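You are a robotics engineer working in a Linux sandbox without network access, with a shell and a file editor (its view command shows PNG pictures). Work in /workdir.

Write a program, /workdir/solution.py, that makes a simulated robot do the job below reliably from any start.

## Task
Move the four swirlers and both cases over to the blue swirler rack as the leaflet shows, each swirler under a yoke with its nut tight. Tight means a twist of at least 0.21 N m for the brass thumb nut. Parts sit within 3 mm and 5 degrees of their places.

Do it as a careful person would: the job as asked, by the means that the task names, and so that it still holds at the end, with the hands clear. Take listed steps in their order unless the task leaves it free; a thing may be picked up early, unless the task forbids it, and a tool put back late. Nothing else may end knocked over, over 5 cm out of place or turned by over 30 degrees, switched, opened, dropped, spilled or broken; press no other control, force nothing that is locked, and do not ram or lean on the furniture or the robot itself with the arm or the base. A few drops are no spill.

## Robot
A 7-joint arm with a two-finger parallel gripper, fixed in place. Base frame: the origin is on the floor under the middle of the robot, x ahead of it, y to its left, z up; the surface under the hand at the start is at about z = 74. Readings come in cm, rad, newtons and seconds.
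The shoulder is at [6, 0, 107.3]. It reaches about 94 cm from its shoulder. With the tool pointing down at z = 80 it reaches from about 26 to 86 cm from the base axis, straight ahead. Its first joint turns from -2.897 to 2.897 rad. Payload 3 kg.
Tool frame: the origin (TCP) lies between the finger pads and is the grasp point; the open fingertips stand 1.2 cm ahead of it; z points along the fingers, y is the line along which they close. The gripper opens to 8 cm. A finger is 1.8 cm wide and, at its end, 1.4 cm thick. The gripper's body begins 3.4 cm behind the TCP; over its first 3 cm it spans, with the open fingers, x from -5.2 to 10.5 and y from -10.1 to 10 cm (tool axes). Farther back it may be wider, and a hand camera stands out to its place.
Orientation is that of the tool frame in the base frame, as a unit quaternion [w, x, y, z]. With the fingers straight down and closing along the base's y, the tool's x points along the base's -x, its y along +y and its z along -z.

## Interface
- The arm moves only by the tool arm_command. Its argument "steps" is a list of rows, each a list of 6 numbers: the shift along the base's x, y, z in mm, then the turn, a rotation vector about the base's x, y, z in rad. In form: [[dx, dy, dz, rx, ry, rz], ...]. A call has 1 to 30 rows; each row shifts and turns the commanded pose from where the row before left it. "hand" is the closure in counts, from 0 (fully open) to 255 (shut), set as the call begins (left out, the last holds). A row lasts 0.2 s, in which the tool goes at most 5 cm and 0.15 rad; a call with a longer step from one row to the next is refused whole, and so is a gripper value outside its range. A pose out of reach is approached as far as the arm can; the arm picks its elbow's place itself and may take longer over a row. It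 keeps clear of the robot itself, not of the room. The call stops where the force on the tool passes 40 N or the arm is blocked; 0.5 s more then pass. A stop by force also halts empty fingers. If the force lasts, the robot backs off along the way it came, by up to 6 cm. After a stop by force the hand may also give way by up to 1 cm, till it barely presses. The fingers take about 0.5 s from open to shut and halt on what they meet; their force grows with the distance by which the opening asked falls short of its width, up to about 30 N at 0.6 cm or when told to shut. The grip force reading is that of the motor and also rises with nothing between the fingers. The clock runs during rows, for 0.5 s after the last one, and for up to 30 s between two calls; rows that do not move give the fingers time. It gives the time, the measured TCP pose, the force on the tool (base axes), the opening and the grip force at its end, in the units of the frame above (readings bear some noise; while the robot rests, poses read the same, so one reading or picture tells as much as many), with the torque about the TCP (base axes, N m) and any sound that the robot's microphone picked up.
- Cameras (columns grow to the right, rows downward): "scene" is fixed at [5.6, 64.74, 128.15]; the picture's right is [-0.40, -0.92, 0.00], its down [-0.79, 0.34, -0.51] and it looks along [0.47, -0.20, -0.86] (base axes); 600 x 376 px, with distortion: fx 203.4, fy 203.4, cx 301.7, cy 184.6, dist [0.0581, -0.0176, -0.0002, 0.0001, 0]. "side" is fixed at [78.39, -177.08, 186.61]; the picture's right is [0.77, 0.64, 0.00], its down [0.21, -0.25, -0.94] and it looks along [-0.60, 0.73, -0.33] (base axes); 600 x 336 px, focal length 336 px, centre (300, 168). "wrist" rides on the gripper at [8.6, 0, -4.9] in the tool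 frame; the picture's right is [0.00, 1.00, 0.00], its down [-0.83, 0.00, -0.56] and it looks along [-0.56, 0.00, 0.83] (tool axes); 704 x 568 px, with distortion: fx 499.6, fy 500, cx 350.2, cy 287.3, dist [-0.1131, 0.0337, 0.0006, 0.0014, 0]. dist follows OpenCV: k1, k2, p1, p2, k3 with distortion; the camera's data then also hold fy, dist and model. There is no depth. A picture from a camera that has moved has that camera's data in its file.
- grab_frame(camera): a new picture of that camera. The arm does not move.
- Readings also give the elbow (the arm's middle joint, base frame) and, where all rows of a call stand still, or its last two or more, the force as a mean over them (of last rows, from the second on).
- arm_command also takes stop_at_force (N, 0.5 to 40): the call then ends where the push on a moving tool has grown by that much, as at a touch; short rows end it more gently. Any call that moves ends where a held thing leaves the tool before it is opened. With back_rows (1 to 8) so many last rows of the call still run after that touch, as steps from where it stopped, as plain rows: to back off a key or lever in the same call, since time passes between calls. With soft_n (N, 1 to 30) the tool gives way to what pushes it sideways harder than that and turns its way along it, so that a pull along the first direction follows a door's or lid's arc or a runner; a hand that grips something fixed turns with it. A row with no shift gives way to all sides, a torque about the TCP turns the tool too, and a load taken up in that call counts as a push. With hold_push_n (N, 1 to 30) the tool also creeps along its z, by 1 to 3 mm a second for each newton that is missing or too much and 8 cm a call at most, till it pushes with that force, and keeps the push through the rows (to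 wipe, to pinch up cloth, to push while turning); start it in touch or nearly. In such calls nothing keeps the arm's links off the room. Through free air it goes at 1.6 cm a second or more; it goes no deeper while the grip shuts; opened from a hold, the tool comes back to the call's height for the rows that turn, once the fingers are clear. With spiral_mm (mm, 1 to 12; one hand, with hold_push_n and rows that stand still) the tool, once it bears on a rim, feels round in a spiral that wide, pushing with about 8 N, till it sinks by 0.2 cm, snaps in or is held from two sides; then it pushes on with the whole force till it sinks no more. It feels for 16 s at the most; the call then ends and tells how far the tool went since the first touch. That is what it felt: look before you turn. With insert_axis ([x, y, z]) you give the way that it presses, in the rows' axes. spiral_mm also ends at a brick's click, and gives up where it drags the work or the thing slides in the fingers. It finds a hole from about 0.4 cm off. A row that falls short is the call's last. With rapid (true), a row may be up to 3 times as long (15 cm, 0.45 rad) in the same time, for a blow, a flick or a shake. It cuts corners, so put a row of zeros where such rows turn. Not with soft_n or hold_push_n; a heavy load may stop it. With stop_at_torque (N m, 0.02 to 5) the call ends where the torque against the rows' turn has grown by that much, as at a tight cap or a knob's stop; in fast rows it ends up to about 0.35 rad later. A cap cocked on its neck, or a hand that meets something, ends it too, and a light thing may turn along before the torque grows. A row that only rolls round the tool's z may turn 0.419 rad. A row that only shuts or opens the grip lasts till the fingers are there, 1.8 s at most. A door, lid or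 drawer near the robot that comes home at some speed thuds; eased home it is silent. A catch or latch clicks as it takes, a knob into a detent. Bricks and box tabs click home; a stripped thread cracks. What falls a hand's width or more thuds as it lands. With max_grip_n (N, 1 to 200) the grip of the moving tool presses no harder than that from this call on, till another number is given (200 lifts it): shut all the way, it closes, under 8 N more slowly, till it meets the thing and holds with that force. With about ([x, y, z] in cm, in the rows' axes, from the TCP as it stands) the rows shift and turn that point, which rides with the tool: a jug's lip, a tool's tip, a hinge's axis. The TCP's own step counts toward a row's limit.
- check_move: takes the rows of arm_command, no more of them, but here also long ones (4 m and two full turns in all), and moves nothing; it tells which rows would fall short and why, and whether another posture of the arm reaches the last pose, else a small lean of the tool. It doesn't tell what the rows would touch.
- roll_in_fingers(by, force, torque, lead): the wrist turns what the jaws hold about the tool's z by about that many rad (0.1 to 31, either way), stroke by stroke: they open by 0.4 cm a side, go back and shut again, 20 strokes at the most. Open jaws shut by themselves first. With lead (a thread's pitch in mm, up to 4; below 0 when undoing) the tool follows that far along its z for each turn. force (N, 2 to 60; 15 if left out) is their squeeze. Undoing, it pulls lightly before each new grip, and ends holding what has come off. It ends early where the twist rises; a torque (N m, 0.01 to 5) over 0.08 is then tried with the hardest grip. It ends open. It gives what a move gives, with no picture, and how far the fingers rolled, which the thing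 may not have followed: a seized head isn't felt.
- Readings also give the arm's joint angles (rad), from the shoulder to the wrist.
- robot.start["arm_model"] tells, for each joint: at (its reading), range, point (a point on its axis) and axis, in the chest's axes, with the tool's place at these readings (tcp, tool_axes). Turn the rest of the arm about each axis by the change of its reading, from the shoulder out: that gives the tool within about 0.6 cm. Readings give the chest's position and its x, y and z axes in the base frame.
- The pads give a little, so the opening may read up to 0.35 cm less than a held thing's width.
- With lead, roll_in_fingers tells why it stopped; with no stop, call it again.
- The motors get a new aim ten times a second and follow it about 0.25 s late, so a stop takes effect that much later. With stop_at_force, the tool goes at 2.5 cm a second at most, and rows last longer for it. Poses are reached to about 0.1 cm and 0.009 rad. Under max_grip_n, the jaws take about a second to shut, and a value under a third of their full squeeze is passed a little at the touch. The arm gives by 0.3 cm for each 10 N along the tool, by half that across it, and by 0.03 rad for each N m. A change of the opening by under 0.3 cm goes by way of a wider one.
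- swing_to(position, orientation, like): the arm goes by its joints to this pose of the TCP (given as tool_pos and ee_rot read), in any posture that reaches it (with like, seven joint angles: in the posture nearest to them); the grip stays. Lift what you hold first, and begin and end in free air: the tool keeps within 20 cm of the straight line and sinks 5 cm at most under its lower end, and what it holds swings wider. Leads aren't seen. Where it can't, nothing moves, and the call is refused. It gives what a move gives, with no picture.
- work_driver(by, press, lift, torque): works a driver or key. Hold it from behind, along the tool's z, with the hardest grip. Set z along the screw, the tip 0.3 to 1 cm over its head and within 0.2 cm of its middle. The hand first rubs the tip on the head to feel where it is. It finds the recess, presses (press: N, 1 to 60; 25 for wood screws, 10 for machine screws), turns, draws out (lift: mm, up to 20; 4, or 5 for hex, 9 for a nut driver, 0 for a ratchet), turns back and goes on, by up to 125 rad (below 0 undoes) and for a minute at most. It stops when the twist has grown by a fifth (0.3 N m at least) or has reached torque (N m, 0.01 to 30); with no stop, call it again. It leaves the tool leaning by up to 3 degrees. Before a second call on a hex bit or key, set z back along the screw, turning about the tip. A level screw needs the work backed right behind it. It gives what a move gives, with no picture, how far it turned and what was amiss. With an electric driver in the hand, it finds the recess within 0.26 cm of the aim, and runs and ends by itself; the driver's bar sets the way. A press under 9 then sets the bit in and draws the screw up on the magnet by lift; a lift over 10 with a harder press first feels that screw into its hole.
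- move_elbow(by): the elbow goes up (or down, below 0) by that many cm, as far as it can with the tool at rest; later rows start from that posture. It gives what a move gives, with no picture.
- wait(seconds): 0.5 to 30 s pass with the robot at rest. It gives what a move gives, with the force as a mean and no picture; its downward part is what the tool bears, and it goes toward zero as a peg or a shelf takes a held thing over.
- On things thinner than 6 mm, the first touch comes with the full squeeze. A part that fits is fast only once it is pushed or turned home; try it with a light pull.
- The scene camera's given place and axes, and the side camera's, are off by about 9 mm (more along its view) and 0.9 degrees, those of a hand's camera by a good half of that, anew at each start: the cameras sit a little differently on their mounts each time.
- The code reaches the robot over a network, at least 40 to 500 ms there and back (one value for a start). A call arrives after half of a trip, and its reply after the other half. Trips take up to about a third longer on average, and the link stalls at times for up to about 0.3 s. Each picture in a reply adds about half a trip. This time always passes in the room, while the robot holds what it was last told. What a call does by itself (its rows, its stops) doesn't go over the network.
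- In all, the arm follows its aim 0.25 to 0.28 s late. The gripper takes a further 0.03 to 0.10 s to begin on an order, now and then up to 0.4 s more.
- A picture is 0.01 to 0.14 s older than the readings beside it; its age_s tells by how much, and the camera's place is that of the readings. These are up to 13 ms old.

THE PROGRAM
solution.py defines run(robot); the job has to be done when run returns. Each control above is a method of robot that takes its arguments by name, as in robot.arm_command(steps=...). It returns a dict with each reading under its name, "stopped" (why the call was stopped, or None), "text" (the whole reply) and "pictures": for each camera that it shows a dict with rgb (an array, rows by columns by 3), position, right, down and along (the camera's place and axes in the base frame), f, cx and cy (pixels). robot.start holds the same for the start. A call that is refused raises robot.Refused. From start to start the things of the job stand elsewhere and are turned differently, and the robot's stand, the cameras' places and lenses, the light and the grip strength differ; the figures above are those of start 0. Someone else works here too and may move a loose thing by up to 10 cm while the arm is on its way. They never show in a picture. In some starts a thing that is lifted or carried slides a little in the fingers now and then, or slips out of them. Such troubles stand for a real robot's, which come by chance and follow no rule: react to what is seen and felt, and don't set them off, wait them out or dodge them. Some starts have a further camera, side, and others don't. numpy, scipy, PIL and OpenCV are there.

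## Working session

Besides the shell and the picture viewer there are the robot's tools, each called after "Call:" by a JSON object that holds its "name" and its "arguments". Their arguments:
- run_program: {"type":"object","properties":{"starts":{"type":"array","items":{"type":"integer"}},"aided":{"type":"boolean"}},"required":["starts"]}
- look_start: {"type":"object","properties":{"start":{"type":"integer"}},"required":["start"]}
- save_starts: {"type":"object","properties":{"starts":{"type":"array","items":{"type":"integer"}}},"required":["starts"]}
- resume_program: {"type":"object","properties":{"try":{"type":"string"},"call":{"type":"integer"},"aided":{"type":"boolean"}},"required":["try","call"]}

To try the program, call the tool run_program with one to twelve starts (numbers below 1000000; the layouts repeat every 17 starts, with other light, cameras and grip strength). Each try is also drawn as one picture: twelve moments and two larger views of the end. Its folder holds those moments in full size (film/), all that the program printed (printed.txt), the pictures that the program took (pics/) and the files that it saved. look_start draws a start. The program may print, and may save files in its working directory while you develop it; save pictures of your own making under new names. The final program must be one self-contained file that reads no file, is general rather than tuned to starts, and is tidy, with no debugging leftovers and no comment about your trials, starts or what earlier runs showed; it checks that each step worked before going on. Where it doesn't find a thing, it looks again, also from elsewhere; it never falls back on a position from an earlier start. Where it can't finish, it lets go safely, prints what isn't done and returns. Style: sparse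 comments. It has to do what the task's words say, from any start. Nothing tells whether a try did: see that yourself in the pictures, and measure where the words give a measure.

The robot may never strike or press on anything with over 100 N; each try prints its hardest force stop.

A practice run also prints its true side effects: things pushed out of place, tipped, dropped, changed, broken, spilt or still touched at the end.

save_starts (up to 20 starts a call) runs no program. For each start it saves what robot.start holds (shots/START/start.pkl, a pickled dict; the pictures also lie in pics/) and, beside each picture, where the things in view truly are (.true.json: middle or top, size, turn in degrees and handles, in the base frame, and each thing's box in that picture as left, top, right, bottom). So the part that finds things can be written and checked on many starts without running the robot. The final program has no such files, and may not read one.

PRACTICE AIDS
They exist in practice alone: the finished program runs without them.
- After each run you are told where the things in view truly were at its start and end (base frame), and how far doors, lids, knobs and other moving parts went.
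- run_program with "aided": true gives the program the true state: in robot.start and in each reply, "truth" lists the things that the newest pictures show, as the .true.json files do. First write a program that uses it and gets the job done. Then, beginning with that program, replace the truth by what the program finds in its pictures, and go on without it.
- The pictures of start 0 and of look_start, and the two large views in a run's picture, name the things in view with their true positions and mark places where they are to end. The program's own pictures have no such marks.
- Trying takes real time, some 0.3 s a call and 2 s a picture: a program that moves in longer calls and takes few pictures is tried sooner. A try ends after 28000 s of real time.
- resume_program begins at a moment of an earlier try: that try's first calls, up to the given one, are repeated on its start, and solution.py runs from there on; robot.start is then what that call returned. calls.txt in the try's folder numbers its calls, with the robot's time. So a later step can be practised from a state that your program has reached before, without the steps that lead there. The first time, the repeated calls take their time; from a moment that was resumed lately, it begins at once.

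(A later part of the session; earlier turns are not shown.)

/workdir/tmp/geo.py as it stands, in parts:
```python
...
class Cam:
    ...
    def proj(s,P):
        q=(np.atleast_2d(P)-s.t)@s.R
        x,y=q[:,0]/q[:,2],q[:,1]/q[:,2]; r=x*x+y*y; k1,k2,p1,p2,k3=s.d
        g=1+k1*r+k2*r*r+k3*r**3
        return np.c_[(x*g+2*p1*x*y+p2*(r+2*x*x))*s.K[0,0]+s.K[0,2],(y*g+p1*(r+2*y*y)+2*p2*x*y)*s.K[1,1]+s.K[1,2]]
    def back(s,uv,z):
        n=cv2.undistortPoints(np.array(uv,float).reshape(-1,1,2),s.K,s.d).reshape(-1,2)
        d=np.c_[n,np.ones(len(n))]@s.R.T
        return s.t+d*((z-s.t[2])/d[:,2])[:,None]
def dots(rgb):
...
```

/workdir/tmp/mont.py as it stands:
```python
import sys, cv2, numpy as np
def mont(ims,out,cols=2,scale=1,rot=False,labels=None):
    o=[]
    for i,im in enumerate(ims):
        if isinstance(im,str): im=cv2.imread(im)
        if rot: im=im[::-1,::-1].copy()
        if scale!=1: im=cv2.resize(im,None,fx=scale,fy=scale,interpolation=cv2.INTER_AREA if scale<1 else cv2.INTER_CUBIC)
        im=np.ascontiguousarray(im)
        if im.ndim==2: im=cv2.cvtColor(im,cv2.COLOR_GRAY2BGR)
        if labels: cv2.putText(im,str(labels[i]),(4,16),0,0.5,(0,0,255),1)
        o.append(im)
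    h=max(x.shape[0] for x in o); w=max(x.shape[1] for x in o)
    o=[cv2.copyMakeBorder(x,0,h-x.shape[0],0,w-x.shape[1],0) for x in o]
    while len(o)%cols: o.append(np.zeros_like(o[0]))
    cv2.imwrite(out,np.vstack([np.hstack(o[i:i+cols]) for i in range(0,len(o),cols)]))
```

```bash
cd /workdir; python3 -c "
import pickle, json, numpy as np
def load(i):
    s=pickle.load(open(f'shots/{i}/start.pkl','rb'))
    th={}
    for c in ['scene','wrist','side']:
        try: t=json.load(open(f'shots/{i}/pics/000_{c}.true.json'))
        except: continue
        for x in t['things']:
            th[(x['name'],tuple(x.get('centre',x.get('top',[0]))))]=x
    return s,th
for i in range(17):
    a,ta=load(i); b,tb=load(i+17)
    print(i,a['tool_pos'],b['tool_pos'],b['pictures']['scene']['position'],a['pictures']['scene']['f'],b['pictures']['scene']['f'],list(b['pictures']),set(ta)^set(tb))
"
python3 -c "
import sys; sys.path.insert(0,'tmp')
from mont import *
mont([f'shots/{i}/pics/000_wrist.png' for i in range(17,34)],'tmp/a.png',cols=6,scale=0.42,labels=list(range(17,34)))
"
```

```text
0 [44.51, 5.09, 102.53] [-2.68, 41.37, 105.87] [ 21.84  64.5  144.08] 203.4 239.4 ['scene', 'wrist', 'side'] {('grey t-shirt', (69.9, -8.9, 75.1)), ('brass thumb nut', (74.0, 40.1, 74.8))}
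1 [45.93, 26.09, 98.3] [34.26, 43.2, 101.72] [  5.76 -64.19 144.63] 288.6 305.6 ['scene', 'wrist', 'side'] {('white target post', (36.8, 79.8, 77.4)), ('leaflet', (74.7, 9.8, 91.3)), ('blue swirler rack', (54.8, 9.8, 77.4))}
2 [47.71, 8.8, 99.16] [45.62, 16.53, 104.91] [  5.62  49.85 144.19] 293.7 249.2 ['scene', 'wrist', 'side'] {('leaflet', (60.0, 52.7, 91.3))}
3 [-12.27, 49.93, 99.16] [42.21, 34.19, 107.73] [ 21.67 -48.92 144.7 ] 213.3 284.8 ['scene', 'wrist', 'side'] {('leaflet', (49.4, 63.3, 91.3)), ('blue swirler rack', (35.4, 49.2, 77.4)), ('white target post', (-26.9, 86.0, 77.4))}
4 [-2.39, 42.51, 108.72] [44.85, 18.08, 104.72] [  5.53  50.   128.09] 287.2 203.4 ['scene', 'wrist', 'side'] {('blue swirler rack', (38.9, 45.7, 77.4))}
5 [33.21, 37.77, 107.81] [15.26, 43.51, 106.19] [ 39.9   49.74 144.  ] 232.9 271.1 ['scene', 'wrist', 'side'] set()
6 [49.71, 4.69, 103.03] [22.08, 48.61, 101.08] [ 40.35 -49.25 144.33] 230.0 236.5 ['scene', 'wrist', 'side'] {('blue swirler rack', (42.4, 42.1, 77.4)), ('grey t-shirt', (77.0, -8.9, 75.1)), ('leaflet', (56.5, 56.2, 91.3))}
7 [39.53, 28.34, 99.14] [23.79, 30.24, 100.14] [ 39.84  64.61 128.04] 203.4 203.4 ['scene', 'wrist', 'side'] {('leaflet', (63.5, 63.3, 91.3))}
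8 [38.19, 23.03, 107.68] [24.82, 43.59, 99.52] [ 40.06  64.74 128.  ] 237.5 222.8 ['scene', 'wrist', 'side'] {('leaflet', (49.4, 63.3, 91.3))}
9 [43.15, 13.15, 101.41] [6.06, 49.58, 99.12] [ 40.69 -49.09 144.71] 311.4 215.8 ['scene', 'wrist', 'side'] {('grey t-shirt', (69.9, -1.8, 75.1)), ('blue swirler rack', (35.4, 49.2, 77.4))}
10 [46.41, 9.49, 100.98] [40.81, 37.98, 105.67] [ 39.52 -49.17 144.45] 264.6 295.2 ['scene', 'wrist', 'side'] set()
11 [7.87, 47.96, 104.25] [40.5, 24.5, 104.96] [ 40.4  -64.14 144.45] 265.4 283.9 ['scene', 'wrist', 'side'] set()
12 [-2.77, 37.55, 104.39] [37.72, 41.37, 106.15] [  5.56  50.05 128.1 ] 295.5 203.4 ['scene', 'wrist', 'side'] {('leaflet', (49.4, 56.2, 91.3)), ('blue swirler rack', (35.4, 42.1, 77.4))}
13 [42.63, -29.16, 108.19] [45.87, 9.76, 102.42] [ 22.83 -49.59 128.42] 250.0 226.7 ['scene', 'wrist', 'side'] {('brass thumb nut', (78.0, -14.9, 74.8)), ('blue swirler rack', (64.8, 9.8, 77.4)), ('small swirler', (80.4, 42.2, 77.1)), ('small swirler', (80.4, 42.3, 77.1)), ('brass thumb nut', (62.4, -17.4, 74.8)), ('brass thumb nut', (78.0, -15.0, 74.8)), ('grey t-shirt', (53.1, -50.7, 75.1)), ('brass thumb nut', (62.4, -17.3, 74.8)), ('leaflet', (84.7, 9.8, 91.3))}
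14 [38.14, -15.07, 99.06] [34.71, 43.66, 106.77] [ 22.31 -49.16 144.39] 305.0 295.2 ['scene', 'wrist', 'side'] {('brass thumb nut', (66.6, -22.0, 74.8)), ('brass thumb nut', (66.6, -22.1, 74.8)), ('target case', (66.8, -15.9, 75.9)), ('target case', (66.8, -15.8, 75.9)), ('blue swirler rack', (49.8, 9.8, 77.4)), ('leaflet', (69.7, 9.8, 91.3)), ('small swirler', (52.8, 38.8, 77.1)), ('small swirler', (52.8, 38.9, 77.1)), ('neck yoke', (35.1, 3.0, 74.5)), ('neck yoke', (35.1, 2.9, 74.5))}
15 [44.44, -3.75, 105.33] [37.72, 30.51, 105.0] [ 22.32 -64.07 144.49] 276.6 279.8 ['scene', 'wrist', 'side'] {('small swirler', (71.8, 41.6, 77.1))}
16 [51.47, -4.07, 102.93] [41.02, 25.9, 101.23] [  5.12 -63.87 144.65] 274.7 259.4 ['scene', 'wrist', 'side'] set()
```

View /workdir/tmp/a.png

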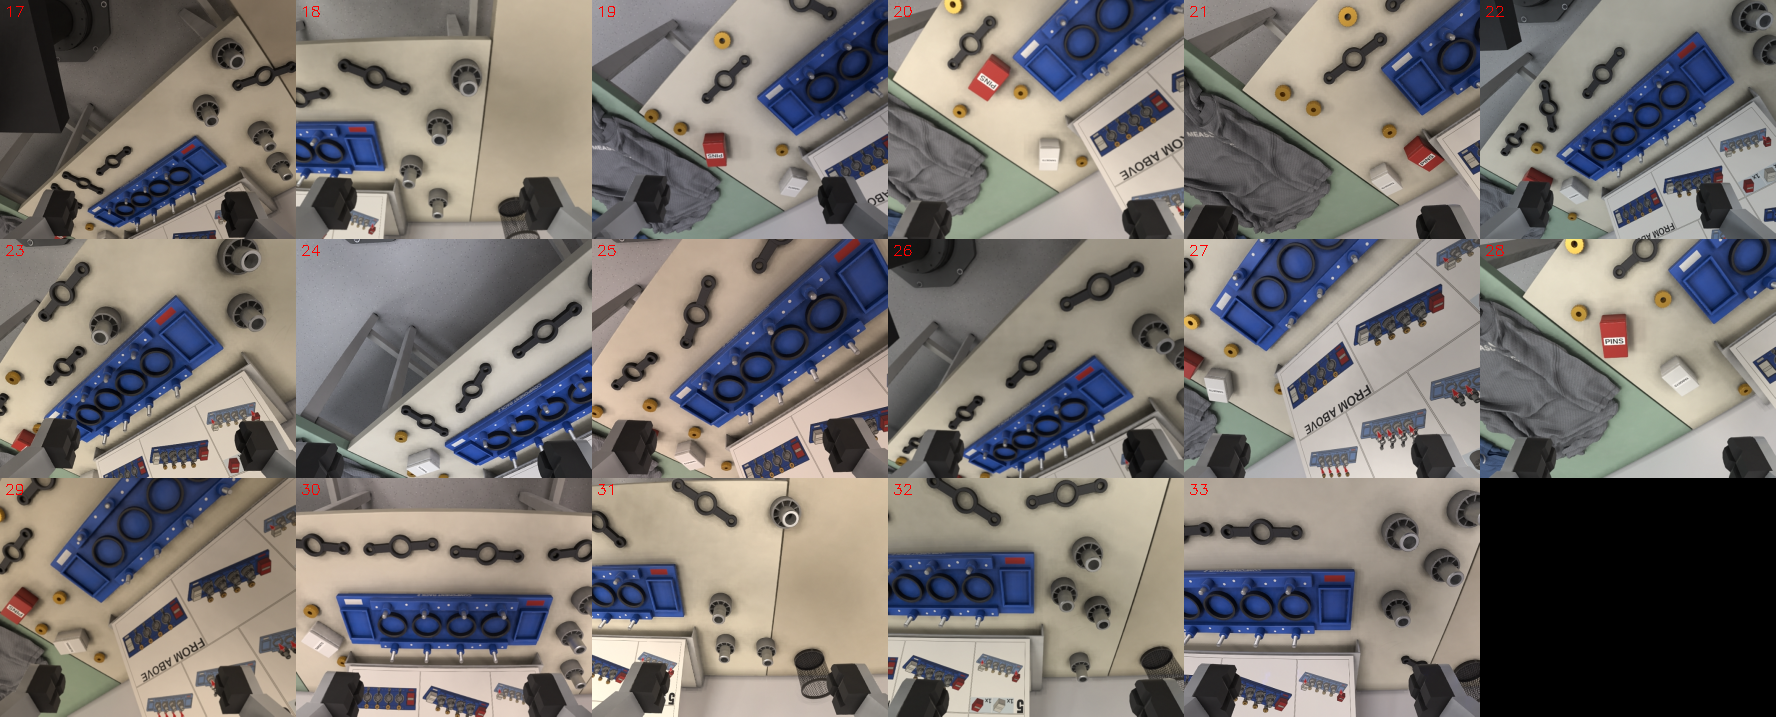

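```bash
cd /workdir; cat > tmp/layouts.py <<'EOF'
import pickle, json, numpy as np, glob
def things(i):
    th={}
    for s in (i,i+17):
        for f in glob.glob(f'/workdir/shots/{s}/pics/*.true.json'):
            for x in json.load(open(f))['things']:
                c=np.array(x.get('centre',x.get('top')))
                if not any(k[0]==x['name'] and np.linalg.norm(c-k[1])<0.5 for k in th): th[(x['name'],tuple(c))]=x
    return list(th.values())
if __name__=='__main__':
    import cv2,sys
    sys.path.insert(0,'tmp'); from mont import mont
    ims=[]
    for i in range(17):
        T=things(i); r=[x for x in T if 'rack' in x['name']]
        r=r[0] if r else dict(centre=[35.4,42.1,0],yaw=-45)
        a=np.radians(r['yaw']); R=np.array([[np.cos(a),-np.sin(a)],[np.sin(a),np.cos(a)]]); c=np.array(r['centre'][:2])
        im=np.full((300,440,3),255,np.uint8)
        px=lambda p:(np.array(((np.array(p)[...,:2]-c)@R))*[4,-4]+[220,140]).astype(np.int32)
        for x in T+[dict(r,name='rack',size=[41,12.8])]:
            if 'size' not in x: continue
            b=np.radians(x['yaw']); Q=np.array([[np.cos(b),-np.sin(b)],[np.sin(b),np.cos(b)]])
            if x['name'] in('small swirler','brass thumb nut'): cv2.circle(im,tuple(px(x['centre']).tolist()),int(x['size'][0]*2),(0,0,0) if 'sw' in x['name'] else (0,150,220),-1)
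            else: cv2.polylines(im,[px(np.array([[1,1],[1,-1],[-1,-1],[-1,1]])*np.array(x['size'][:2])/2@Q.T+x['centre'][:2])],True,(200,0,0),1)
        for rr in (30,78): cv2.circle(im,tuple(px([6,0]).tolist()),rr*4,(0,180,0),1)
        print(i,r['centre'],r['yaw'],'shoulder in rack frame',((np.array([6,0])-c)@R).round(1))
        cv2.rectangle(im,(0,0),(439,299),0); ims.append(im)
    mont(ims,'tmp/a.png',cols=4,labels=list(range(17)))
EOF
python3 tmp/layouts.py
cat > solution.py <<'EOF'
import numpy as np, pickle, time
from scipy.spatial.transform import Rotation as Rot
np.set_printoptions(precision=4,suppress=True,linewidth=200)
def quat_R(q): return Rot.from_quat([q[1],q[2],q[3],q[0]]).as_matrix()
DOWN=np.diag([-1.,1,-1])
def Rz(a): return Rot.from_rotvec([0,0,a]).as_matrix()
def Ry(a): return Rot.from_rotvec([0,a,0]).as_matrix()
def Rx(a): return Rot.from_rotvec([a,0,0]).as_matrix()
class A:
    def __init__(s,robot):
        s.r=robot; s.last=robot.start
        s.p=np.array(robot.start['tool_pos']); s.R=quat_R(robot.start['ee_rot']); s.n=0
    def err(s,tag):
        print(tag,s.last['t'],np.array(s.last['tool_pos'])-s.p,Rot.from_matrix(quat_R(s.last['ee_rot'])@s.R.T).as_rotvec(),s.last['stopped'])
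    def go(s,p,R,**kw):
        p=np.array(p,float)
        d=p-s.p; w=Rot.from_matrix(R@s.R.T).as_rotvec()
        n=int(max(1,np.ceil(np.linalg.norm(d)/4),np.ceil(np.linalg.norm(w)/0.13)))
        rows=[list(d*10/n)+list(w/n)]*n
        s.last=s.r.arm_command(steps=rows,**kw)
        s.p=p; s.R=R; s.err('go')
    def wait(s,t=0.5):
        s.last=s.r.wait(seconds=t); s.err(' wait')
    def pic(s,name,cam='wrist'):
        f=s.r.grab_frame(camera=cam); f['last']=s.last
        pickle.dump(f,open(f'{name}.pkl','wb'))

def run(robot):
    a=A(robot)
    a.go([50,10,100],DOWN); a.wait(); a.wait(2)
    for i in range(3): a.go(a.p,a.R)
    for i in range(5): a.go(a.p+[0.03,0,0],a.R)
    for i in range(5): a.go(a.p+[0,0.03,0],a.R)
    for i in range(5): a.go(a.p+[0,-0.1,0],a.R)
    for i in range(3): a.go(a.p+[0,5,0],a.R); a.go(a.p+[0,-5,0],a.R)
    for i in range(2): a.go(a.p+[0,0,-5],a.R); a.go(a.p+[0,0,5],a.R)
    k=0
    for yaw,pitch,roll,d in [(0,0,0,28),(0.6,0,0,28),(1.2,0,0,28),(1.2,0.5,0,28),(0.5,0.5,0,22),(0,0.6,0,28),(-0.6,0.4,0,28),(-1.2,0.4,0,24),(-1.2,0,0,28),(-0.6,0,0,22),(0,-0.3,0,28),(0,0,0.4,28),(0,0,-0.4,28),(0,0,0,36),(0,0,0,20)]:
        R=Rz(yaw)@Rx(roll)@Ry(pitch)@DOWN
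        cam=np.array([54.8,9.8,76.7])-R@np.array([-0.5,0,0.866])*d
        a.go(cam-R@np.array([8.6,0,-4.9]),R); a.wait(); a.pic(f'cal{k}'); k+=1
EOF
```

```text
0 [35.4, 42.1, 0] -45 shoulder in rack frame [  9.  -50.6]
1 [54.8, 9.8, 77.4] -90.0 shoulder in rack frame [  9.8 -48.8]
2 [46.0, 38.6, 77.4] -45.0 shoulder in rack frame [ -1.  -55.6]
3 [35.4, 49.2, 77.4] -45.0 shoulder in rack frame [ 14.  -55.6]
4 [38.9, 45.7, 77.4] -45.0 shoulder in rack frame [  9.1 -55.6]
5 [31.8, 45.7, 77.4] -45.0 shoulder in rack frame [ 14.1 -50.6]
6 [42.4, 42.1, 77.4] -45.0 shoulder in rack frame [  4.  -55.5]
7 [49.5, 49.2, 77.4] -45.0 shoulder in rack frame [  4.  -65.5]
8 [35.4, 49.2, 77.4] -45.0 shoulder in rack frame [ 14.  -55.6]
9 [35.4, 49.2, 77.4] -45.0 shoulder in rack frame [ 14.  -55.6]
10 [35.4, 35.1, 77.4] -45.0 shoulder in rack frame [  4.  -45.6]
11 [28.3, 49.2, 77.4] -45.0 shoulder in rack frame [ 19.  -50.6]
12 [35.4, 42.1, 77.4] -45.0 shoulder in rack frame [  9.  -50.6]
13 [64.8, 9.8, 77.4] -90.0 shoulder in rack frame [  9.8 -58.8]
14 [49.8, 9.8, 77.4] -90.0 shoulder in rack frame [  9.8 -43.8]
15 [49.8, 9.8, 77.4] -90.0 shoulder in rack frame [  9.8 -43.8]
16 [54.8, 9.8, 77.4] -90.0 shoulder in rack frame [  9.8 -48.8]
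```

View /workdir/tmp/a.png

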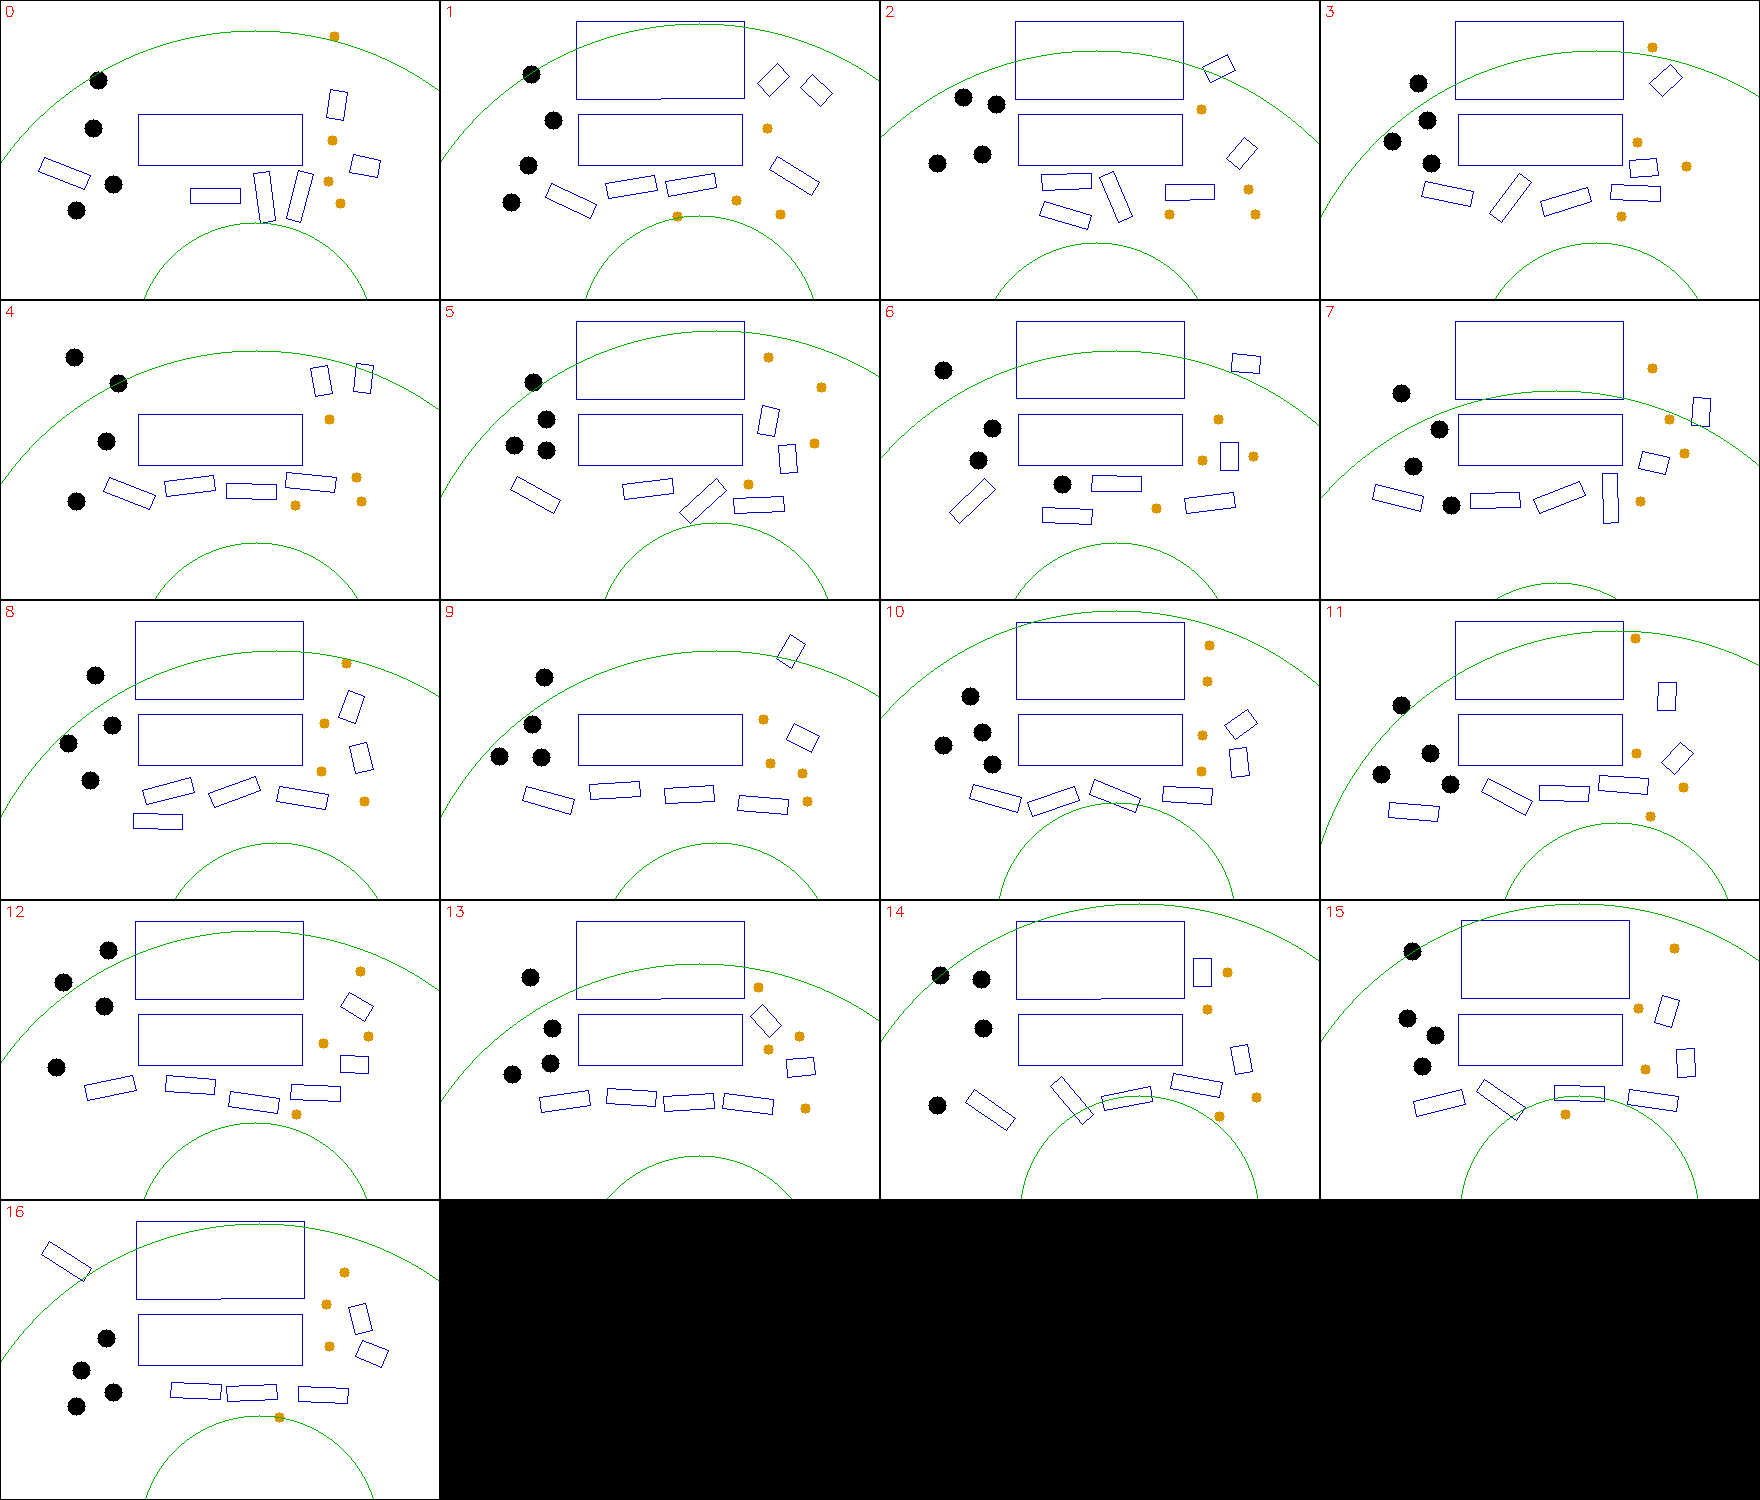

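Call:
{"name": "run_program", "arguments": {"starts": [16], "aided": true}}

```text
start 16: the program ran to its end; ended at 72 s after 76 calls; force stops 0; side effects: none; picture: runs/005_start16/film.png
truly, at the start (base frame, cm): small swirler middle [41.7, 36.4, 77.1], turned -114.0 degrees; neck yoke middle [74.4, 48.2, 74.5], turned 147.0 degrees; small swirler middle [47.1, 44.5, 77.1], turned -137.0 degrees; neck yoke middle [42.1, 15.8, 74.5], turned -2.0 degrees; small swirler middle [55.1, 38.2, 77.1], turned -81.0 degrees; neck yoke middle [41.6, 1.8, 74.5], turned 2.0 degrees; small swirler middle [38.1, 45.8, 77.1], turned 107.0 degrees; neck yoke middle [41.1, -16.0, 74.5], turned -2.0 degrees; pin case middle [51.4, -28.2, 75.9], turned 157.0 degrees; target case middle [60.0, -25.4, 75.9], turned -76.0 degrees; brass thumb nut middle [53.2, -17.6, 74.8], turned 71.0 degrees; brass thumb nut middle [63.8, -16.7, 74.8], turned -8.0 degrees; brass thumb nut middle [71.6, -21.2, 74.8], turned 156.0 degrees; brass thumb nut middle [35.5, -5.0, 74.8], turned 84.0 degrees; blue swirler rack middle [54.8, 9.8, 77.4], turned -90.0 degrees; leaflet middle [74.7, 9.8, 91.3], turned -90.0 degrees
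truly, at the end (base frame, cm): small swirler middle [41.7, 36.4, 77.1], turned -114.0 degrees; neck yoke middle [74.4, 48.2, 74.5], turned 147.0 degrees; small swirler middle [47.1, 44.5, 77.1], turned -137.0 degrees; neck yoke middle [42.1, 15.8, 74.5], turned -2.0 degrees; small swirler middle [55.1, 38.2, 77.1], turned -81.0 degrees; neck yoke middle [41.6, 1.8, 74.5], turned 2.0 degrees; small swirler middle [38.1, 45.8, 77.1], turned 107.0 degrees; neck yoke middle [41.1, -16.0, 74.5], turned -2.0 degrees; pin case middle [51.4, -28.2, 75.9], turned 157.0 degrees; target case middle [60.0, -25.4, 75.9], turned -76.0 degrees; brass thumb nut middle [53.2, -17.6, 74.8], turned 71.0 degrees; brass thumb nut middle [63.8, -16.7, 74.8], turned -8.0 degrees; brass thumb nut middle [71.6, -21.2, 74.8], turned 156.0 degrees; brass thumb nut middle [35.5, -5.0, 74.8], turned 84.0 degrees; blue swirler rack middle [54.8, 9.8, 77.4], turned -90.0 degrees; leaflet middle [74.7, 9.8, 91.3], turned -90.0 degrees
0.] None
go 19.8 [-0.08 -0.01  0.07] [0. 0. 0.] None
go 20.9 [ 0.02  0.03 -0.17] [-0.002  0.     0.   ] None
go 21.9 [ 0.02 -0.11 -0.15] [0.002 0.    0.002] None
go 22.9 [-0.18 -0.08 -0.14] [-0.002  0.    -0.002] None
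go 23.9 [ 0.12 -0.08  0.06] [0.002 0.    0.002] None
go 24.9 [-0.01  0.04 -0.03] [-0.002  0.     0.   ] None
go 25.9 [-0.15  0.04 -0.03] [0.002 0.    0.   ] None
go 26.9 [-0.13  0.    0.01] [0.    0.002 0.   ] None
go 27.9 [-0.22  0.09 -0.13] [ 0.    -0.002  0.   ] None
go 29.0 [-0.03 -0.01 -0.04] [0.    0.002 0.   ] None
go 30.0 [ 0.01 -0.19 -0.03] [0. 0. 0.] None
go 31.0 [-0.03  -0.12   0.162] [0. 0. 0.] None
 wait 32.1 [-0.04  -0.12   0.172] [0. 0. 0.] None
go 33.9 [ 0.1068 -0.0309 -0.068 ] [-0.0013 -0.0025  0.003 ] None
 wait 35.0 [ 0.1068  0.0091 -0.018 ] [-0.0032 -0.0031  0.0011] None
go 36.7 [ 0.0867  0.043  -0.118 ] [0.0017 0.0011 0.0038] None
 wait 37.8 [ 0.0467  0.043  -0.078 ] [ 0.0028 -0.0005  0.001 ] None
go 39.4 [-0.054  -0.0886  0.1316] [-0.0013 -0.0045 -0.0039] None
 wait 40.5 [-0.084  -0.0586  0.1216] [ 0.0007 -0.0031 -0.0027] None
go 42.5 [-0.1859  0.1169 -0.0202] [-0.0039  0.002   0.0016] None
 wait 43.5 [-0.1859  0.1069  0.0198] [-0.003   0.0002  0.0036] None
go 45.1 [-0.0679  0.2    -0.0477] [-0.0019  0.0011  0.0006] None
 wait 46.2 [-0.0779  0.15   -0.0877] [-0.0006  0.003  -0.0019] None
go 48.0 [-0.0435 -0.0641  0.1065] [ 0.0011  0.0022 -0.0008] None
 wait 49.1 [-0.0335 -0.0541  0.0965] [0.0021 0.004  0.0012] None
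go 50.9 [-0.0066 -0.0736  0.0858] [ 0.001  -0.0002 -0.0038] None
 wait 51.9 [-0.0066 -0.0636  0.0858] [-0.0021  0.0015 -0.0005] None
go 53.5 [-0.0633 -0.103   0.292 ] [-0.0011 -0.0017 -0.0038] None
 wait 54.6 [-0.0533 -0.093   0.302 ] [ 0.0016 -0.0011 -0.0026] None
go 56.4 [-0.0392 -0.1151  0.138 ] [0.0025 0.0013 0.0033] None
 wait 57.5 [-0.0492 -0.1051  0.148 ] [ 0.0025  0.0013 -0.0011] None
go 59.5 [ 0.1165  0.     -0.038 ] [-0.0026 -0.001   0.0037] None
 wait 60.6 [ 0.1165 -0.01   -0.058 ] [-0.0023  0.0009  0.0017] None
go 62.2 [ 0.     -0.0555 -0.0207] [ 0.007  -0.0004  0.002 ] None
 wait 63.3 [-0.01   -0.0855 -0.0307] [ 0.0026 -0.0016 -0.0024] None
go 65.5 [-0.08    0.1255  0.1193] [-0.0026 -0.0004 -0.002 ] None
 wait 66.6 [-0.11    0.1155  0.0893] [-0.0007  0.      0.    ] None
go 68.1 [-0.07   0.2   -0.056] [ 0.002 -0.002  0.   ] None
 wait 69.3 [-0.1    0.18   0.014] [-0.002 -0.002  0.   ] None
go 70.8 [0.12 0.   0.25] [-0.002  0.002  0.   ] None
 wait 71.9 [0.11 0.02 0.26] [-0.002 -0.002  0.   ] None
```

```bash
cd /workdir; head -24 runs/005_start16/printed.txt; cat > tmp/ba2.py <<'EOF'
import sys; sys.path.insert(0,'tmp')
from geo import *
fs=[pickle.load(open(f'runs/005_start16/cal{n}.pkl','rb')) for n in range(15)]
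ps=[f['pictures']['wrist'] for f in fs]
for f in fs[:4]:
    p=f['pictures']['wrist'];q=f['last']['ee_rot'];R=Rot.from_quat([*q[1:],q[0]]).as_matrix()
    print(repr(p['position']),p['right'].tolist(),q,R.T@(p['position']-f['last']['tool_pos']),(R.T@p['along']).tolist(),R.T@p['right'])
us=np.array([-12.4,-7.6,-6,-.8,1,6.8,12.4]);dv=np.array([.3,-.3,.3,-.3,.3,-.3,.3])
L=np.r_[np.c_[us,dv-5.2,np.full(7,2.75)],np.c_[us,dv+5.2,np.full(7,2.75)]]
pts=np.c_[54.8+L[:,1],9.8-L[:,0],74+L[:,2]]
obs=[]
for i,p in enumerate(ps):
    d=dots(p['rgb']); W=Cam(p,np.array([0,.28,-.74,.005,0,.002])).back(d,76.75)
    for uv,w in zip(d,W):
        j=[k for k,q in enumerate(pts) if np.linalg.norm(q-w)<0.4]
        if j: obs.append((i,j[0],uv))
I=np.array([o[0] for o in obs]);J=np.array([o[1] for o in obs]);U=np.array([o[2] for o in obs])
def res(x,free,intr):
    he=x[:6];P=x[6:6+pts.size].reshape(-1,3);r=np.zeros_like(U); E=x[6+pts.size:-5].reshape(-1,6)
    for i,p in enumerate(ps):
        m=I==i
        r[m]=Cam(p,np.r_[he+E[i]*free,x[-5:]*intr]).proj(P[J[m]])-U[m]
    return np.r_[r.ravel()/0.1,he[:3]/0.5,he[3:]/0.01,(E/[.02,.02,.02,.001,.001,.001]).ravel(),x[-5:]/[10,10,10,10,.05]]
for free,intr in ((0,0),(0,1),(1,0),(1,1)):
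    s=least_squares(res,np.r_[np.zeros(6),pts.ravel(),np.zeros(6*len(ps)+5)],loss='soft_l1',f_scale=2,args=(free,intr),x_scale='jac')
    r=s.fun[:U.size].reshape(-1,2)*.1
    print('he',s.x[:6].round(4).tolist(),s.x[-5:],[ (int(np.sum(I==i)),float(np.sqrt((r[I==i]**2).mean()).round(2))) for i in range(len(ps))])
    P=s.x[6:6+pts.size].reshape(-1,3)
    print((P-pts).mean(0),(P-pts).std(0))
    if free and not intr: print(s.x[6+pts.size:-5].reshape(-1,6)*[10,10,10,1000,1000,1000]); print(P-pts)
EOF
python3 tmp/ba2.py
```

```text
go 1.4 [-0.05 -0.38  0.01] [-0.004  0.    -0.002] None
 wait 2.5 [-0.05 -0.39  0.01] [0. 0. 0.] None
 wait 5.1 [-0.05 -0.39  0.01] [0. 0. 0.] None
go 5.9 [-0.05 -0.39  0.01] [0. 0. 0.] None
go 6.7 [-0.05 -0.39  0.01] [0. 0. 0.] None
go 7.5 [-0.05 -0.39  0.01] [0. 0. 0.] None
go 8.4 [-0.05 -0.3  -0.01] [0. 0. 0.] None
go 9.2 [-0.05 -0.2   0.02] [0. 0. 0.] None
go 10.0 [-0.01 -0.12  0.  ] [0. 0. 0.] None
go 10.8 [-0.02 -0.13 -0.09] [0. 0. 0.] None
go 11.6 [-0.1   0.03  0.02] [0. 0. 0.] None
go 12.5 [-0.02  0.06 -0.11] [0. 0. 0.] None
go 13.3 [-0.06 -0.02 -0.01] [0. 0. 0.] None
go 14.1 [-0.02  0.04 -0.04] [0. 0. 0.] None
go 14.9 [-0.02  0.01 -0.03] [0. 0. 0.] None
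go 15.7 [-0.09  0.04 -0.03] [0. 0. 0.] None
go 16.6 [-0.09  0.13 -0.04] [0. 0. 0.] None
go 17.4 [-0.08  0.07  0.06] [0. 0. 0.] None
go 18.2 [-0.06  0.01 -0.05] [0. 0. 0.] None
go 19.0 [-0.06  0.01 -0.01] [0. 0. 0.] None
go 19.8 [-0.08 -0.01  0.07] [0. 0. 0.] None
go 20.9 [ 0.02  0.03 -0.17] [-0.002  0.     0.   ] None
go 21.9 [ 0.02 -0.11 -0.15] [0.002 0.    0.002] None
go 22.9 [-0.18 -0.08 -0.14] [-0.002  0.    -0.002] None
array([ 40.8 ,   9.75, 101.16]) [-0.0012, 1.0, 0.0002] [0.0, 0.0, 1.0, 0.0] [ 8.56  0.07 -4.94] [-0.5622, 0.0008, 0.8271] [ 0.001  1.    -0.   ]
array([ 43.36,   1.95, 100.93]) [-0.5659, 0.8245, -0.0029] [0.001, -0.296, 0.955, -0.002] [ 8.564  0.021 -4.906] [-0.5633000448158649, 0.0014380196589592205, 0.8263110199010449] [ 0.     1.    -0.002]
array([ 49.8 ,  -3.16, 100.89]) [-0.9327, 0.3607, 0.0] [0.001, -0.565, 0.825, 0.001] [ 8.534  0.003 -4.944] [-0.5612486756039893, -4.564275512783743e-06, 0.8276638110440342] [0.001 1.    0.001]
array([ 54.47,   9.2 , 104.82]) [-0.9317, 0.3633, -0.0039] [-0.203, -0.546, 0.801, -0.14] [ 8.535 -0.003 -4.954] [-0.5616381995070595, -0.0011020233357254053, 0.8274074017067026] [0.001 1.    0.002]
he [-0.0373, 0.2824, -0.7593, 0.0041, 0.0011, -0.003] [0. 0. 0. 0. 0.] [(14, 0.18), (11, 0.26), (10, 0.19), (12, 0.27), (12, 0.26), (12, 0.2), (14, 0.22), (12, 0.27), (11, 0.09), (12, 0.2), (10, 0.21), (10, 0.16), (11, 0.2), (11, 0.14), (12, 0.32)]
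[0.017 0.053 0.012] [0.036 0.024 0.013]
he [-0.0395, 0.2796, -0.7557, 0.007, 0.0032, -0.0031] [-2.119 -1.984  1.034 -1.68   0.001] [(14, 0.19), (11, 0.27), (10, 0.19), (12, 0.27), (12, 0.27), (12, 0.19), (14, 0.21), (12, 0.26), (11, 0.1), (12, 0.2), (10, 0.21), (10, 0.16), (11, 0.18), (11, 0.15), (12, 0.29)]
[0.017 0.058 0.018] [0.043 0.043 0.014]
he [-0.0482, 0.284, -0.709, 0.0043, 0.001, 0.0012] [0. 0. 0. 0. 0.] [(14, 0.04), (11, 0.03), (10, 0.04), (12, 0.04), (12, 0.03), (12, 0.03), (14, 0.03), (12, 0.03), (11, 0.03), (12, 0.02), (10, 0.02), (10, 0.03), (11, 0.02), (11, 0.03), (12, 0.03)]
[0.023 0.048 0.01 ] [0.009 0.01  0.003]
[[-0.143  0.019  0.102  0.036 -0.065  0.136]
 [-0.091  0.048 -0.045 -0.186 -0.257 -0.05 ]
 [-0.058  0.03   0.081 -0.201 -0.039  0.071]
 [ 0.064 -0.026 -0.037  0.202  0.457  0.085]
 [ 0.178  0.057 -0.088 -0.083  0.034  0.091]
 [ 0.079  0.079 -0.036 -0.137  0.211  0.071]
 [-0.     0.097  0.105 -0.097  0.507  0.197]
 [-0.    -0.077  0.048  0.426  0.1    0.091]
 [-0.002  0.01  -0.005 -0.164  0.105 -0.209]
 [-0.001  0.114 -0.066 -0.055  0.051 -0.179]
 [-0.043 -0.032  0.062  0.035 -0.384 -0.3  ]
 [ 0.054 -0.113 -0.041 -0.014 -0.313 -0.11 ]
 [-0.046  0.002  0.108  0.166 -0.23  -0.288]
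 [-0.01  -0.019 -0.127  0.125 -0.094  0.205]
 [ 0.026 -0.203 -0.07  -0.002 -0.06   0.198]]
[[0.021 0.034 0.015]
 [0.026 0.034 0.014]
 [0.025 0.039 0.011]
 [0.032 0.043 0.01 ]
 [0.03  0.047 0.01 ]
 [0.037 0.054 0.01 ]
 [0.038 0.062 0.008]
 [0.006 0.042 0.017]
 [0.014 0.042 0.009]
 [0.013 0.047 0.008]
 [0.019 0.048 0.005]
 [0.018 0.053 0.006]
 [0.021 0.059 0.006]
 [0.017 0.067 0.012]]
he [-0.055, 0.2789, -0.7086, 0.0047, 0.0004, 0.0011] [ 0.066  0.044 -0.452 -0.298  0.   ] [(14, 0.03), (11, 0.03), (10, 0.04), (12, 0.04), (12, 0.02), (12, 0.03), (14, 0.02), (12, 0.03), (11, 0.02), (12, 0.03), (10, 0.02), (10, 0.03), (11, 0.02), (11, 0.03), (12, 0.03)]
[0.022 0.047 0.01 ] [0.01  0.011 0.004]
```

```bash
cd /workdir; cat > tmp/explore.py <<'EOF'
import numpy as np, pickle, time
from scipy.spatial.transform import Rotation as Rot
np.set_printoptions(precision=3,suppress=True,linewidth=200)
def quat_R(q): return Rot.from_quat([q[1],q[2],q[3],q[0]]).as_matrix()
DOWN=np.diag([-1.,1,-1])
def Rz(a): return Rot.from_rotvec([0,0,a]).as_matrix()
def Ry(a): return Rot.from_rotvec([0,a,0]).as_matrix()
def Rx(a): return Rot.from_rotvec([a,0,0]).as_matrix()
class A:
    def __init__(s,robot):
        s.r=robot; s.last=robot.start
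        s.p=np.array(robot.start['tool_pos']); s.R=quat_R(robot.start['ee_rot']); s.n=0
    def err(s,tag):
        print(tag,s.last['t'],np.array(s.last['tool_pos'])-s.p,s.last['opening'],s.last['stopped'])
    def go(s,p,R,n=None,tag='go',**kw):
        p=np.array(p,float)
        d=p-s.p; w=Rot.from_matrix(R@s.R.T).as_rotvec()
        n=n or int(max(1,np.ceil(np.linalg.norm(d)/4),np.ceil(np.linalg.norm(w)/0.13)))
        rows=[list(d*10/n)+list(w/n)]*n
        s.last=s.r.arm_command(steps=rows,**kw)
        s.p=p; s.R=R
        if tag: s.err(tag)
    def wait(s,t=0.5):
        s.last=s.r.wait(seconds=t)
    def pic(s,name,cam='wrist'):
        f=s.r.grab_frame(camera=cam); f['last']=s.last
        pickle.dump(f,open(f'{name}.pkl','wb'))
    def look(s,name,at,yaw,pitch,d):
        R=Rz(yaw)@Ry(pitch)@DOWN
        cam=np.array(at)-R@np.array([-0.5,0,0.866])*d
        s.go(cam-R@np.array([8.6,0,-4.9]),R,tag=None); s.wait(); s.pic(name)
EOF
cp tmp/explore.py solution.py; cat >> solution.py <<'EOF'
def run(robot):
    a=A(robot)
    a.go([50,10,100],DOWN)
    for i in range(8): a.go(a.p+[0,0,-0.002],a.R,tag='tiny')
    for i in range(8): a.go(a.p+[0,0,-0.5],a.R,tag='5mm1')
    for i in range(8): a.go(a.p+[0,0,0.5],a.R,n=10,tag='5mm10')
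    for i in range(8): a.go(a.p+[0,0,-0.5],a.R,n=2,stop_at_force=4,tag='5mm2 saf')
    for i in range(8): a.go(a.p+[0,0,0.5],a.R,n=2,soft_n=4,tag='5mm2 soft')
    a.look('stud0',[60,0,79],0,0,12)
    a.look('stud1',[60,0,79],0,-0.5,15)
    a.look('pin0',[49.6,0,79],0,0,12)
    a.look('pin1',[49.6,0,78],0,-0.6,14)
    a.look('pocket0',[54.8,-7,76],0,0.3,16)
    a.look('pocket1',[54.8,-7,76],0.9,-0.3,16)
    a.look('nut0',[53.2,-17.6,75],0,0.2,13)
    a.look('nut1',[53.2,-17.6,75],-0.5,-0.6,21)
    a.look('case0',[60,-25.4,76],-0.5,0,17)
    a.look('case1',[60,-25.4,76],-0.5,0.5,20)
    a.go([50,10,100],DOWN)
    a.look('sw0',[55.1,38.2,77],0,0.5,18)
    a.look('sw1',[55.1,38.2,77],0.7,0,15)
    a.look('sw2',[55.1,38.2,77],0.7,-0.55,20)
    a.go([50,10,100],DOWN)
    a.look('yoke0',[41.6,1.8,75],0,0.5,16)
    a.look('yoke1',[41.6,1.8,75],0,0,14)
    a.look('yoke2',[41.6,1.8,75],1.5,-0.3,16)
    a.go([45,10,100],DOWN)
    for h in (60,120,180,255):
        a.go(a.p,a.R,n=4,hand=h,tag=f'hand{h}'); a.pic(f'hand{h}')
    print(robot.check_move(steps=[[450,0,-200,0,0,0]]))
    print(robot.check_move(steps=[[50,0,-200,0,0,0]]))
    print(robot.check_move(steps=[[0,0,0,0,0,3],[0,0,0,0,0,2]]))
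EOF
```

```text
(no output)
```

Call:
{"name": "run_program", "arguments": {"starts": [16]}}

```text
start 16: the program ran to its end; ended at 121 s after 103 calls; force stops 0; side effects: none; picture: runs/006_start16/film.png
truly, at the start (base frame, cm): small swirler middle [41.7, 36.4, 77.1], turned -114.0 degrees; neck yoke middle [74.4, 48.2, 74.5], turned 147.0 degrees; small swirler middle [47.1, 44.5, 77.1], turned -137.0 degrees; neck yoke middle [42.1, 15.8, 74.5], turned -2.0 degrees; small swirler middle [55.1, 38.2, 77.1], turned -81.0 degrees; neck yoke middle [41.6, 1.8, 74.5], turned 2.0 degrees; small swirler middle [38.1, 45.8, 77.1], turned 107.0 degrees; neck yoke middle [41.1, -16.0, 74.5], turned -2.0 degrees; pin case middle [51.4, -28.2, 75.9], turned 157.0 degrees; target case middle [60.0, -25.4, 75.9], turned -76.0 degrees; brass thumb nut middle [53.2, -17.6, 74.8], turned 71.0 degrees; brass thumb nut middle [63.8, -16.7, 74.8], turned -8.0 degrees; brass thumb nut middle [71.6, -21.2, 74.8], turned 156.0 degrees; brass thumb nut middle [35.5, -5.0, 74.8], turned 84.0 degrees; blue swirler rack middle [54.8, 9.8, 77.4], turned -90.0 degrees; leaflet middle [74.7, 9.8, 91.3], turned -90.0 degrees
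truly, at the end (base frame, cm): small swirler middle [41.7, 36.4, 77.1], turned -114.0 degrees; neck yoke middle [74.4, 48.2, 74.5], turned 147.0 degrees; small swirler middle [47.1, 44.5, 77.1], turned -137.0 degrees; neck yoke middle [42.1, 15.8, 74.5], turned -2.0 degrees; small swirler middle [55.1, 38.2, 77.1], turned -81.0 degrees; neck yoke middle [41.6, 1.8, 74.5], turned 2.0 degrees; small swirler middle [38.1, 45.8, 77.1], turned 107.0 degrees; neck yoke middle [41.1, -16.0, 74.5], turned -2.0 degrees; pin case middle [51.4, -28.2, 75.9], turned 157.0 degrees; target case middle [60.0, -25.4, 75.9], turned -76.0 degrees; brass thumb nut middle [53.2, -17.6, 74.8], turned 71.0 degrees; brass thumb nut middle [63.8, -16.7, 74.8], turned -8.0 degrees; brass thumb nut middle [71.6, -21.2, 74.8], turned 156.0 degrees; brass thumb nut middle [35.5, -5.0, 74.8], turned 84.0 degrees; blue swirler rack middle [54.8, 9.8, 77.4], turned -90.0 degrees; leaflet middle [74.7, 9.8, 91.3], turned -90.0 degrees
   0.046] 8.01 None
5mm1 8.9 [-0.01  -0.3   -0.034] 8.01 None
5mm1 9.7 [ 0.06  -0.19   0.026] 8.01 None
5mm1 10.6 [-0.05  -0.12  -0.004] 8.01 None
5mm1 11.4 [-0.01  -0.03   0.096] 8.01 None
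5mm1 12.2 [-0.06   0.03   0.046] 8.01 None
5mm1 13.0 [-0.06   0.04   0.026] 8.01 None
5mm1 13.8 [-0.07   0.02   0.036] 8.01 None
5mm1 14.6 [-0.13  -0.06  -0.034] 8.01 None
5mm10 17.2 [-0.02   0.06   0.046] 8.01 None
5mm10 19.8 [-0.03   0.06  -0.004] 8.01 None
5mm10 22.4 [-0.04   0.05   0.026] 8.01 None
5mm10 25.1 [0.02  0.04  0.006] 8.01 None
5mm10 27.7 [ 0.03   0.03  -0.164] 8.01 None
5mm10 30.3 [0.03  0.06  0.076] 8.01 None
5mm10 32.9 [-0.02   0.08   0.046] 8.01 None
5mm10 35.5 [-0.05  -0.01   0.086] 8.01 None
5mm2 saf 36.5 [-0.06  -0.01  -0.014] 8.01 None
5mm2 saf 37.5 [-0.08  -0.02  -0.034] 8.01 None
5mm2 saf 38.5 [-0.03   0.03   0.026] 8.01 None
5mm2 saf 39.5 [-0.03  -0.04   0.006] 8.01 None
5mm2 saf 40.6 [0.03  0.    0.056] 8.01 None
5mm2 saf 41.7 [-0.02   0.14   0.006] 8.01 None
5mm2 saf 42.8 [0.06  0.06  0.146] 8.01 None
5mm2 saf 43.8 [0.07  0.06  0.046] 8.01 None
5mm2 soft 44.8 [0.07  0.05  0.066] 8.01 None
5mm2 soft 45.8 [0.07  0.04  0.016] 8.01 None
5mm2 soft 47.0 [0.08  0.06  0.096] 8.01 None
5mm2 soft 48.0 [0.03  0.04  0.066] 8.01 None
5mm2 soft 49.0 [0.05  0.04  0.076] 8.01 None
5mm2 soft 50.0 [0.03  0.06  0.086] 8.01 None
5mm2 soft 51.2 [0.04  0.04  0.016] 8.01 None
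5mm2 soft 52.3 [0.04  0.05  0.026] 8.01 None
go 88.2 [0.31 0.15 0.23] 8.01 None
go 100.3 [ 0.28 -0.2  -0.16] 8.01 None
go 113.3 [-0.06  0.18  0.23] 8.01 None
hand60 114.9 [-0.04  0.19  0.23] 6.11 None
hand120 117.1 [-0.04  0.19  0.23] 4.19 None
hand180 118.9 [-0.04  0.19  0.23] 2.39 None
hand255 120.7 [-0.04  0.18  0.23] 0.0 None
{'stopped': None, 'text': 'would fall short: row 1 (row 1: the arm is stretched; short by 4.5 cm and 0.0 rad; no clear posture reaches the last pose from here)', 'would fall short': 'row 1 (row 1: the arm is stretched; short by 4.5 cm and 0.0 rad; no clear posture reaches the last pose from here)', 'pictures': {}}
{'stopped': None, 'text': 'every row is in reach', 'every row is in reach': '', 'pictures': {}}
{'stopped': None, 'text': 'would fall short: row 2 (row 2: joint 2, 7 at its end (1 is at the shoulder); short by 0.1 cm and 0.14 rad; another posture of the arm reaches the last pose)', 'would fall short': 'row 2 (row 2: joint 2, 7 at its end (1 is at the shoulder); short by 0.1 cm and 0.14 rad; another posture of the arm reaches the last pose)', 'pictures': {}}
```

```bash
cd /workdir; head -10 runs/006_start16/printed.txt; python3 -c "
import sys,pickle; sys.path.insert(0,'tmp')
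from mont import *
g=lambda n:pickle.load(open(f'runs/006_start16/{n}.pkl','rb'))['pictures']['wrist']['rgb'][...,::-1]
n=['stud0','stud1','pin1','pocket1','nut1','sw2','yoke1','hand180','hand255']
mont([g(x) for x in n],'tmp/a.png',cols=3,rot=True,labels=n,scale=0.9)
"
```

```text
go 1.6 [-0.07 -0.39  0.03] 8.01 None
tiny 2.4 [-0.06  -0.4    0.032] 8.01 None
tiny 3.2 [-0.06  -0.4    0.034] 8.01 None
tiny 4.0 [-0.06  -0.41   0.036] 8.01 None
tiny 4.8 [-0.06  -0.4    0.038] 8.01 None
tiny 5.7 [-0.06 -0.41  0.04] 8.01 None
tiny 6.5 [-0.06  -0.41   0.042] 8.01 None
tiny 7.3 [-0.06  -0.4    0.044] 8.01 None
tiny 8.1 [-0.06  -0.4    0.046] 8.01 None
5mm1 8.9 [-0.01  -0.3   -0.034] 8.01 None
```

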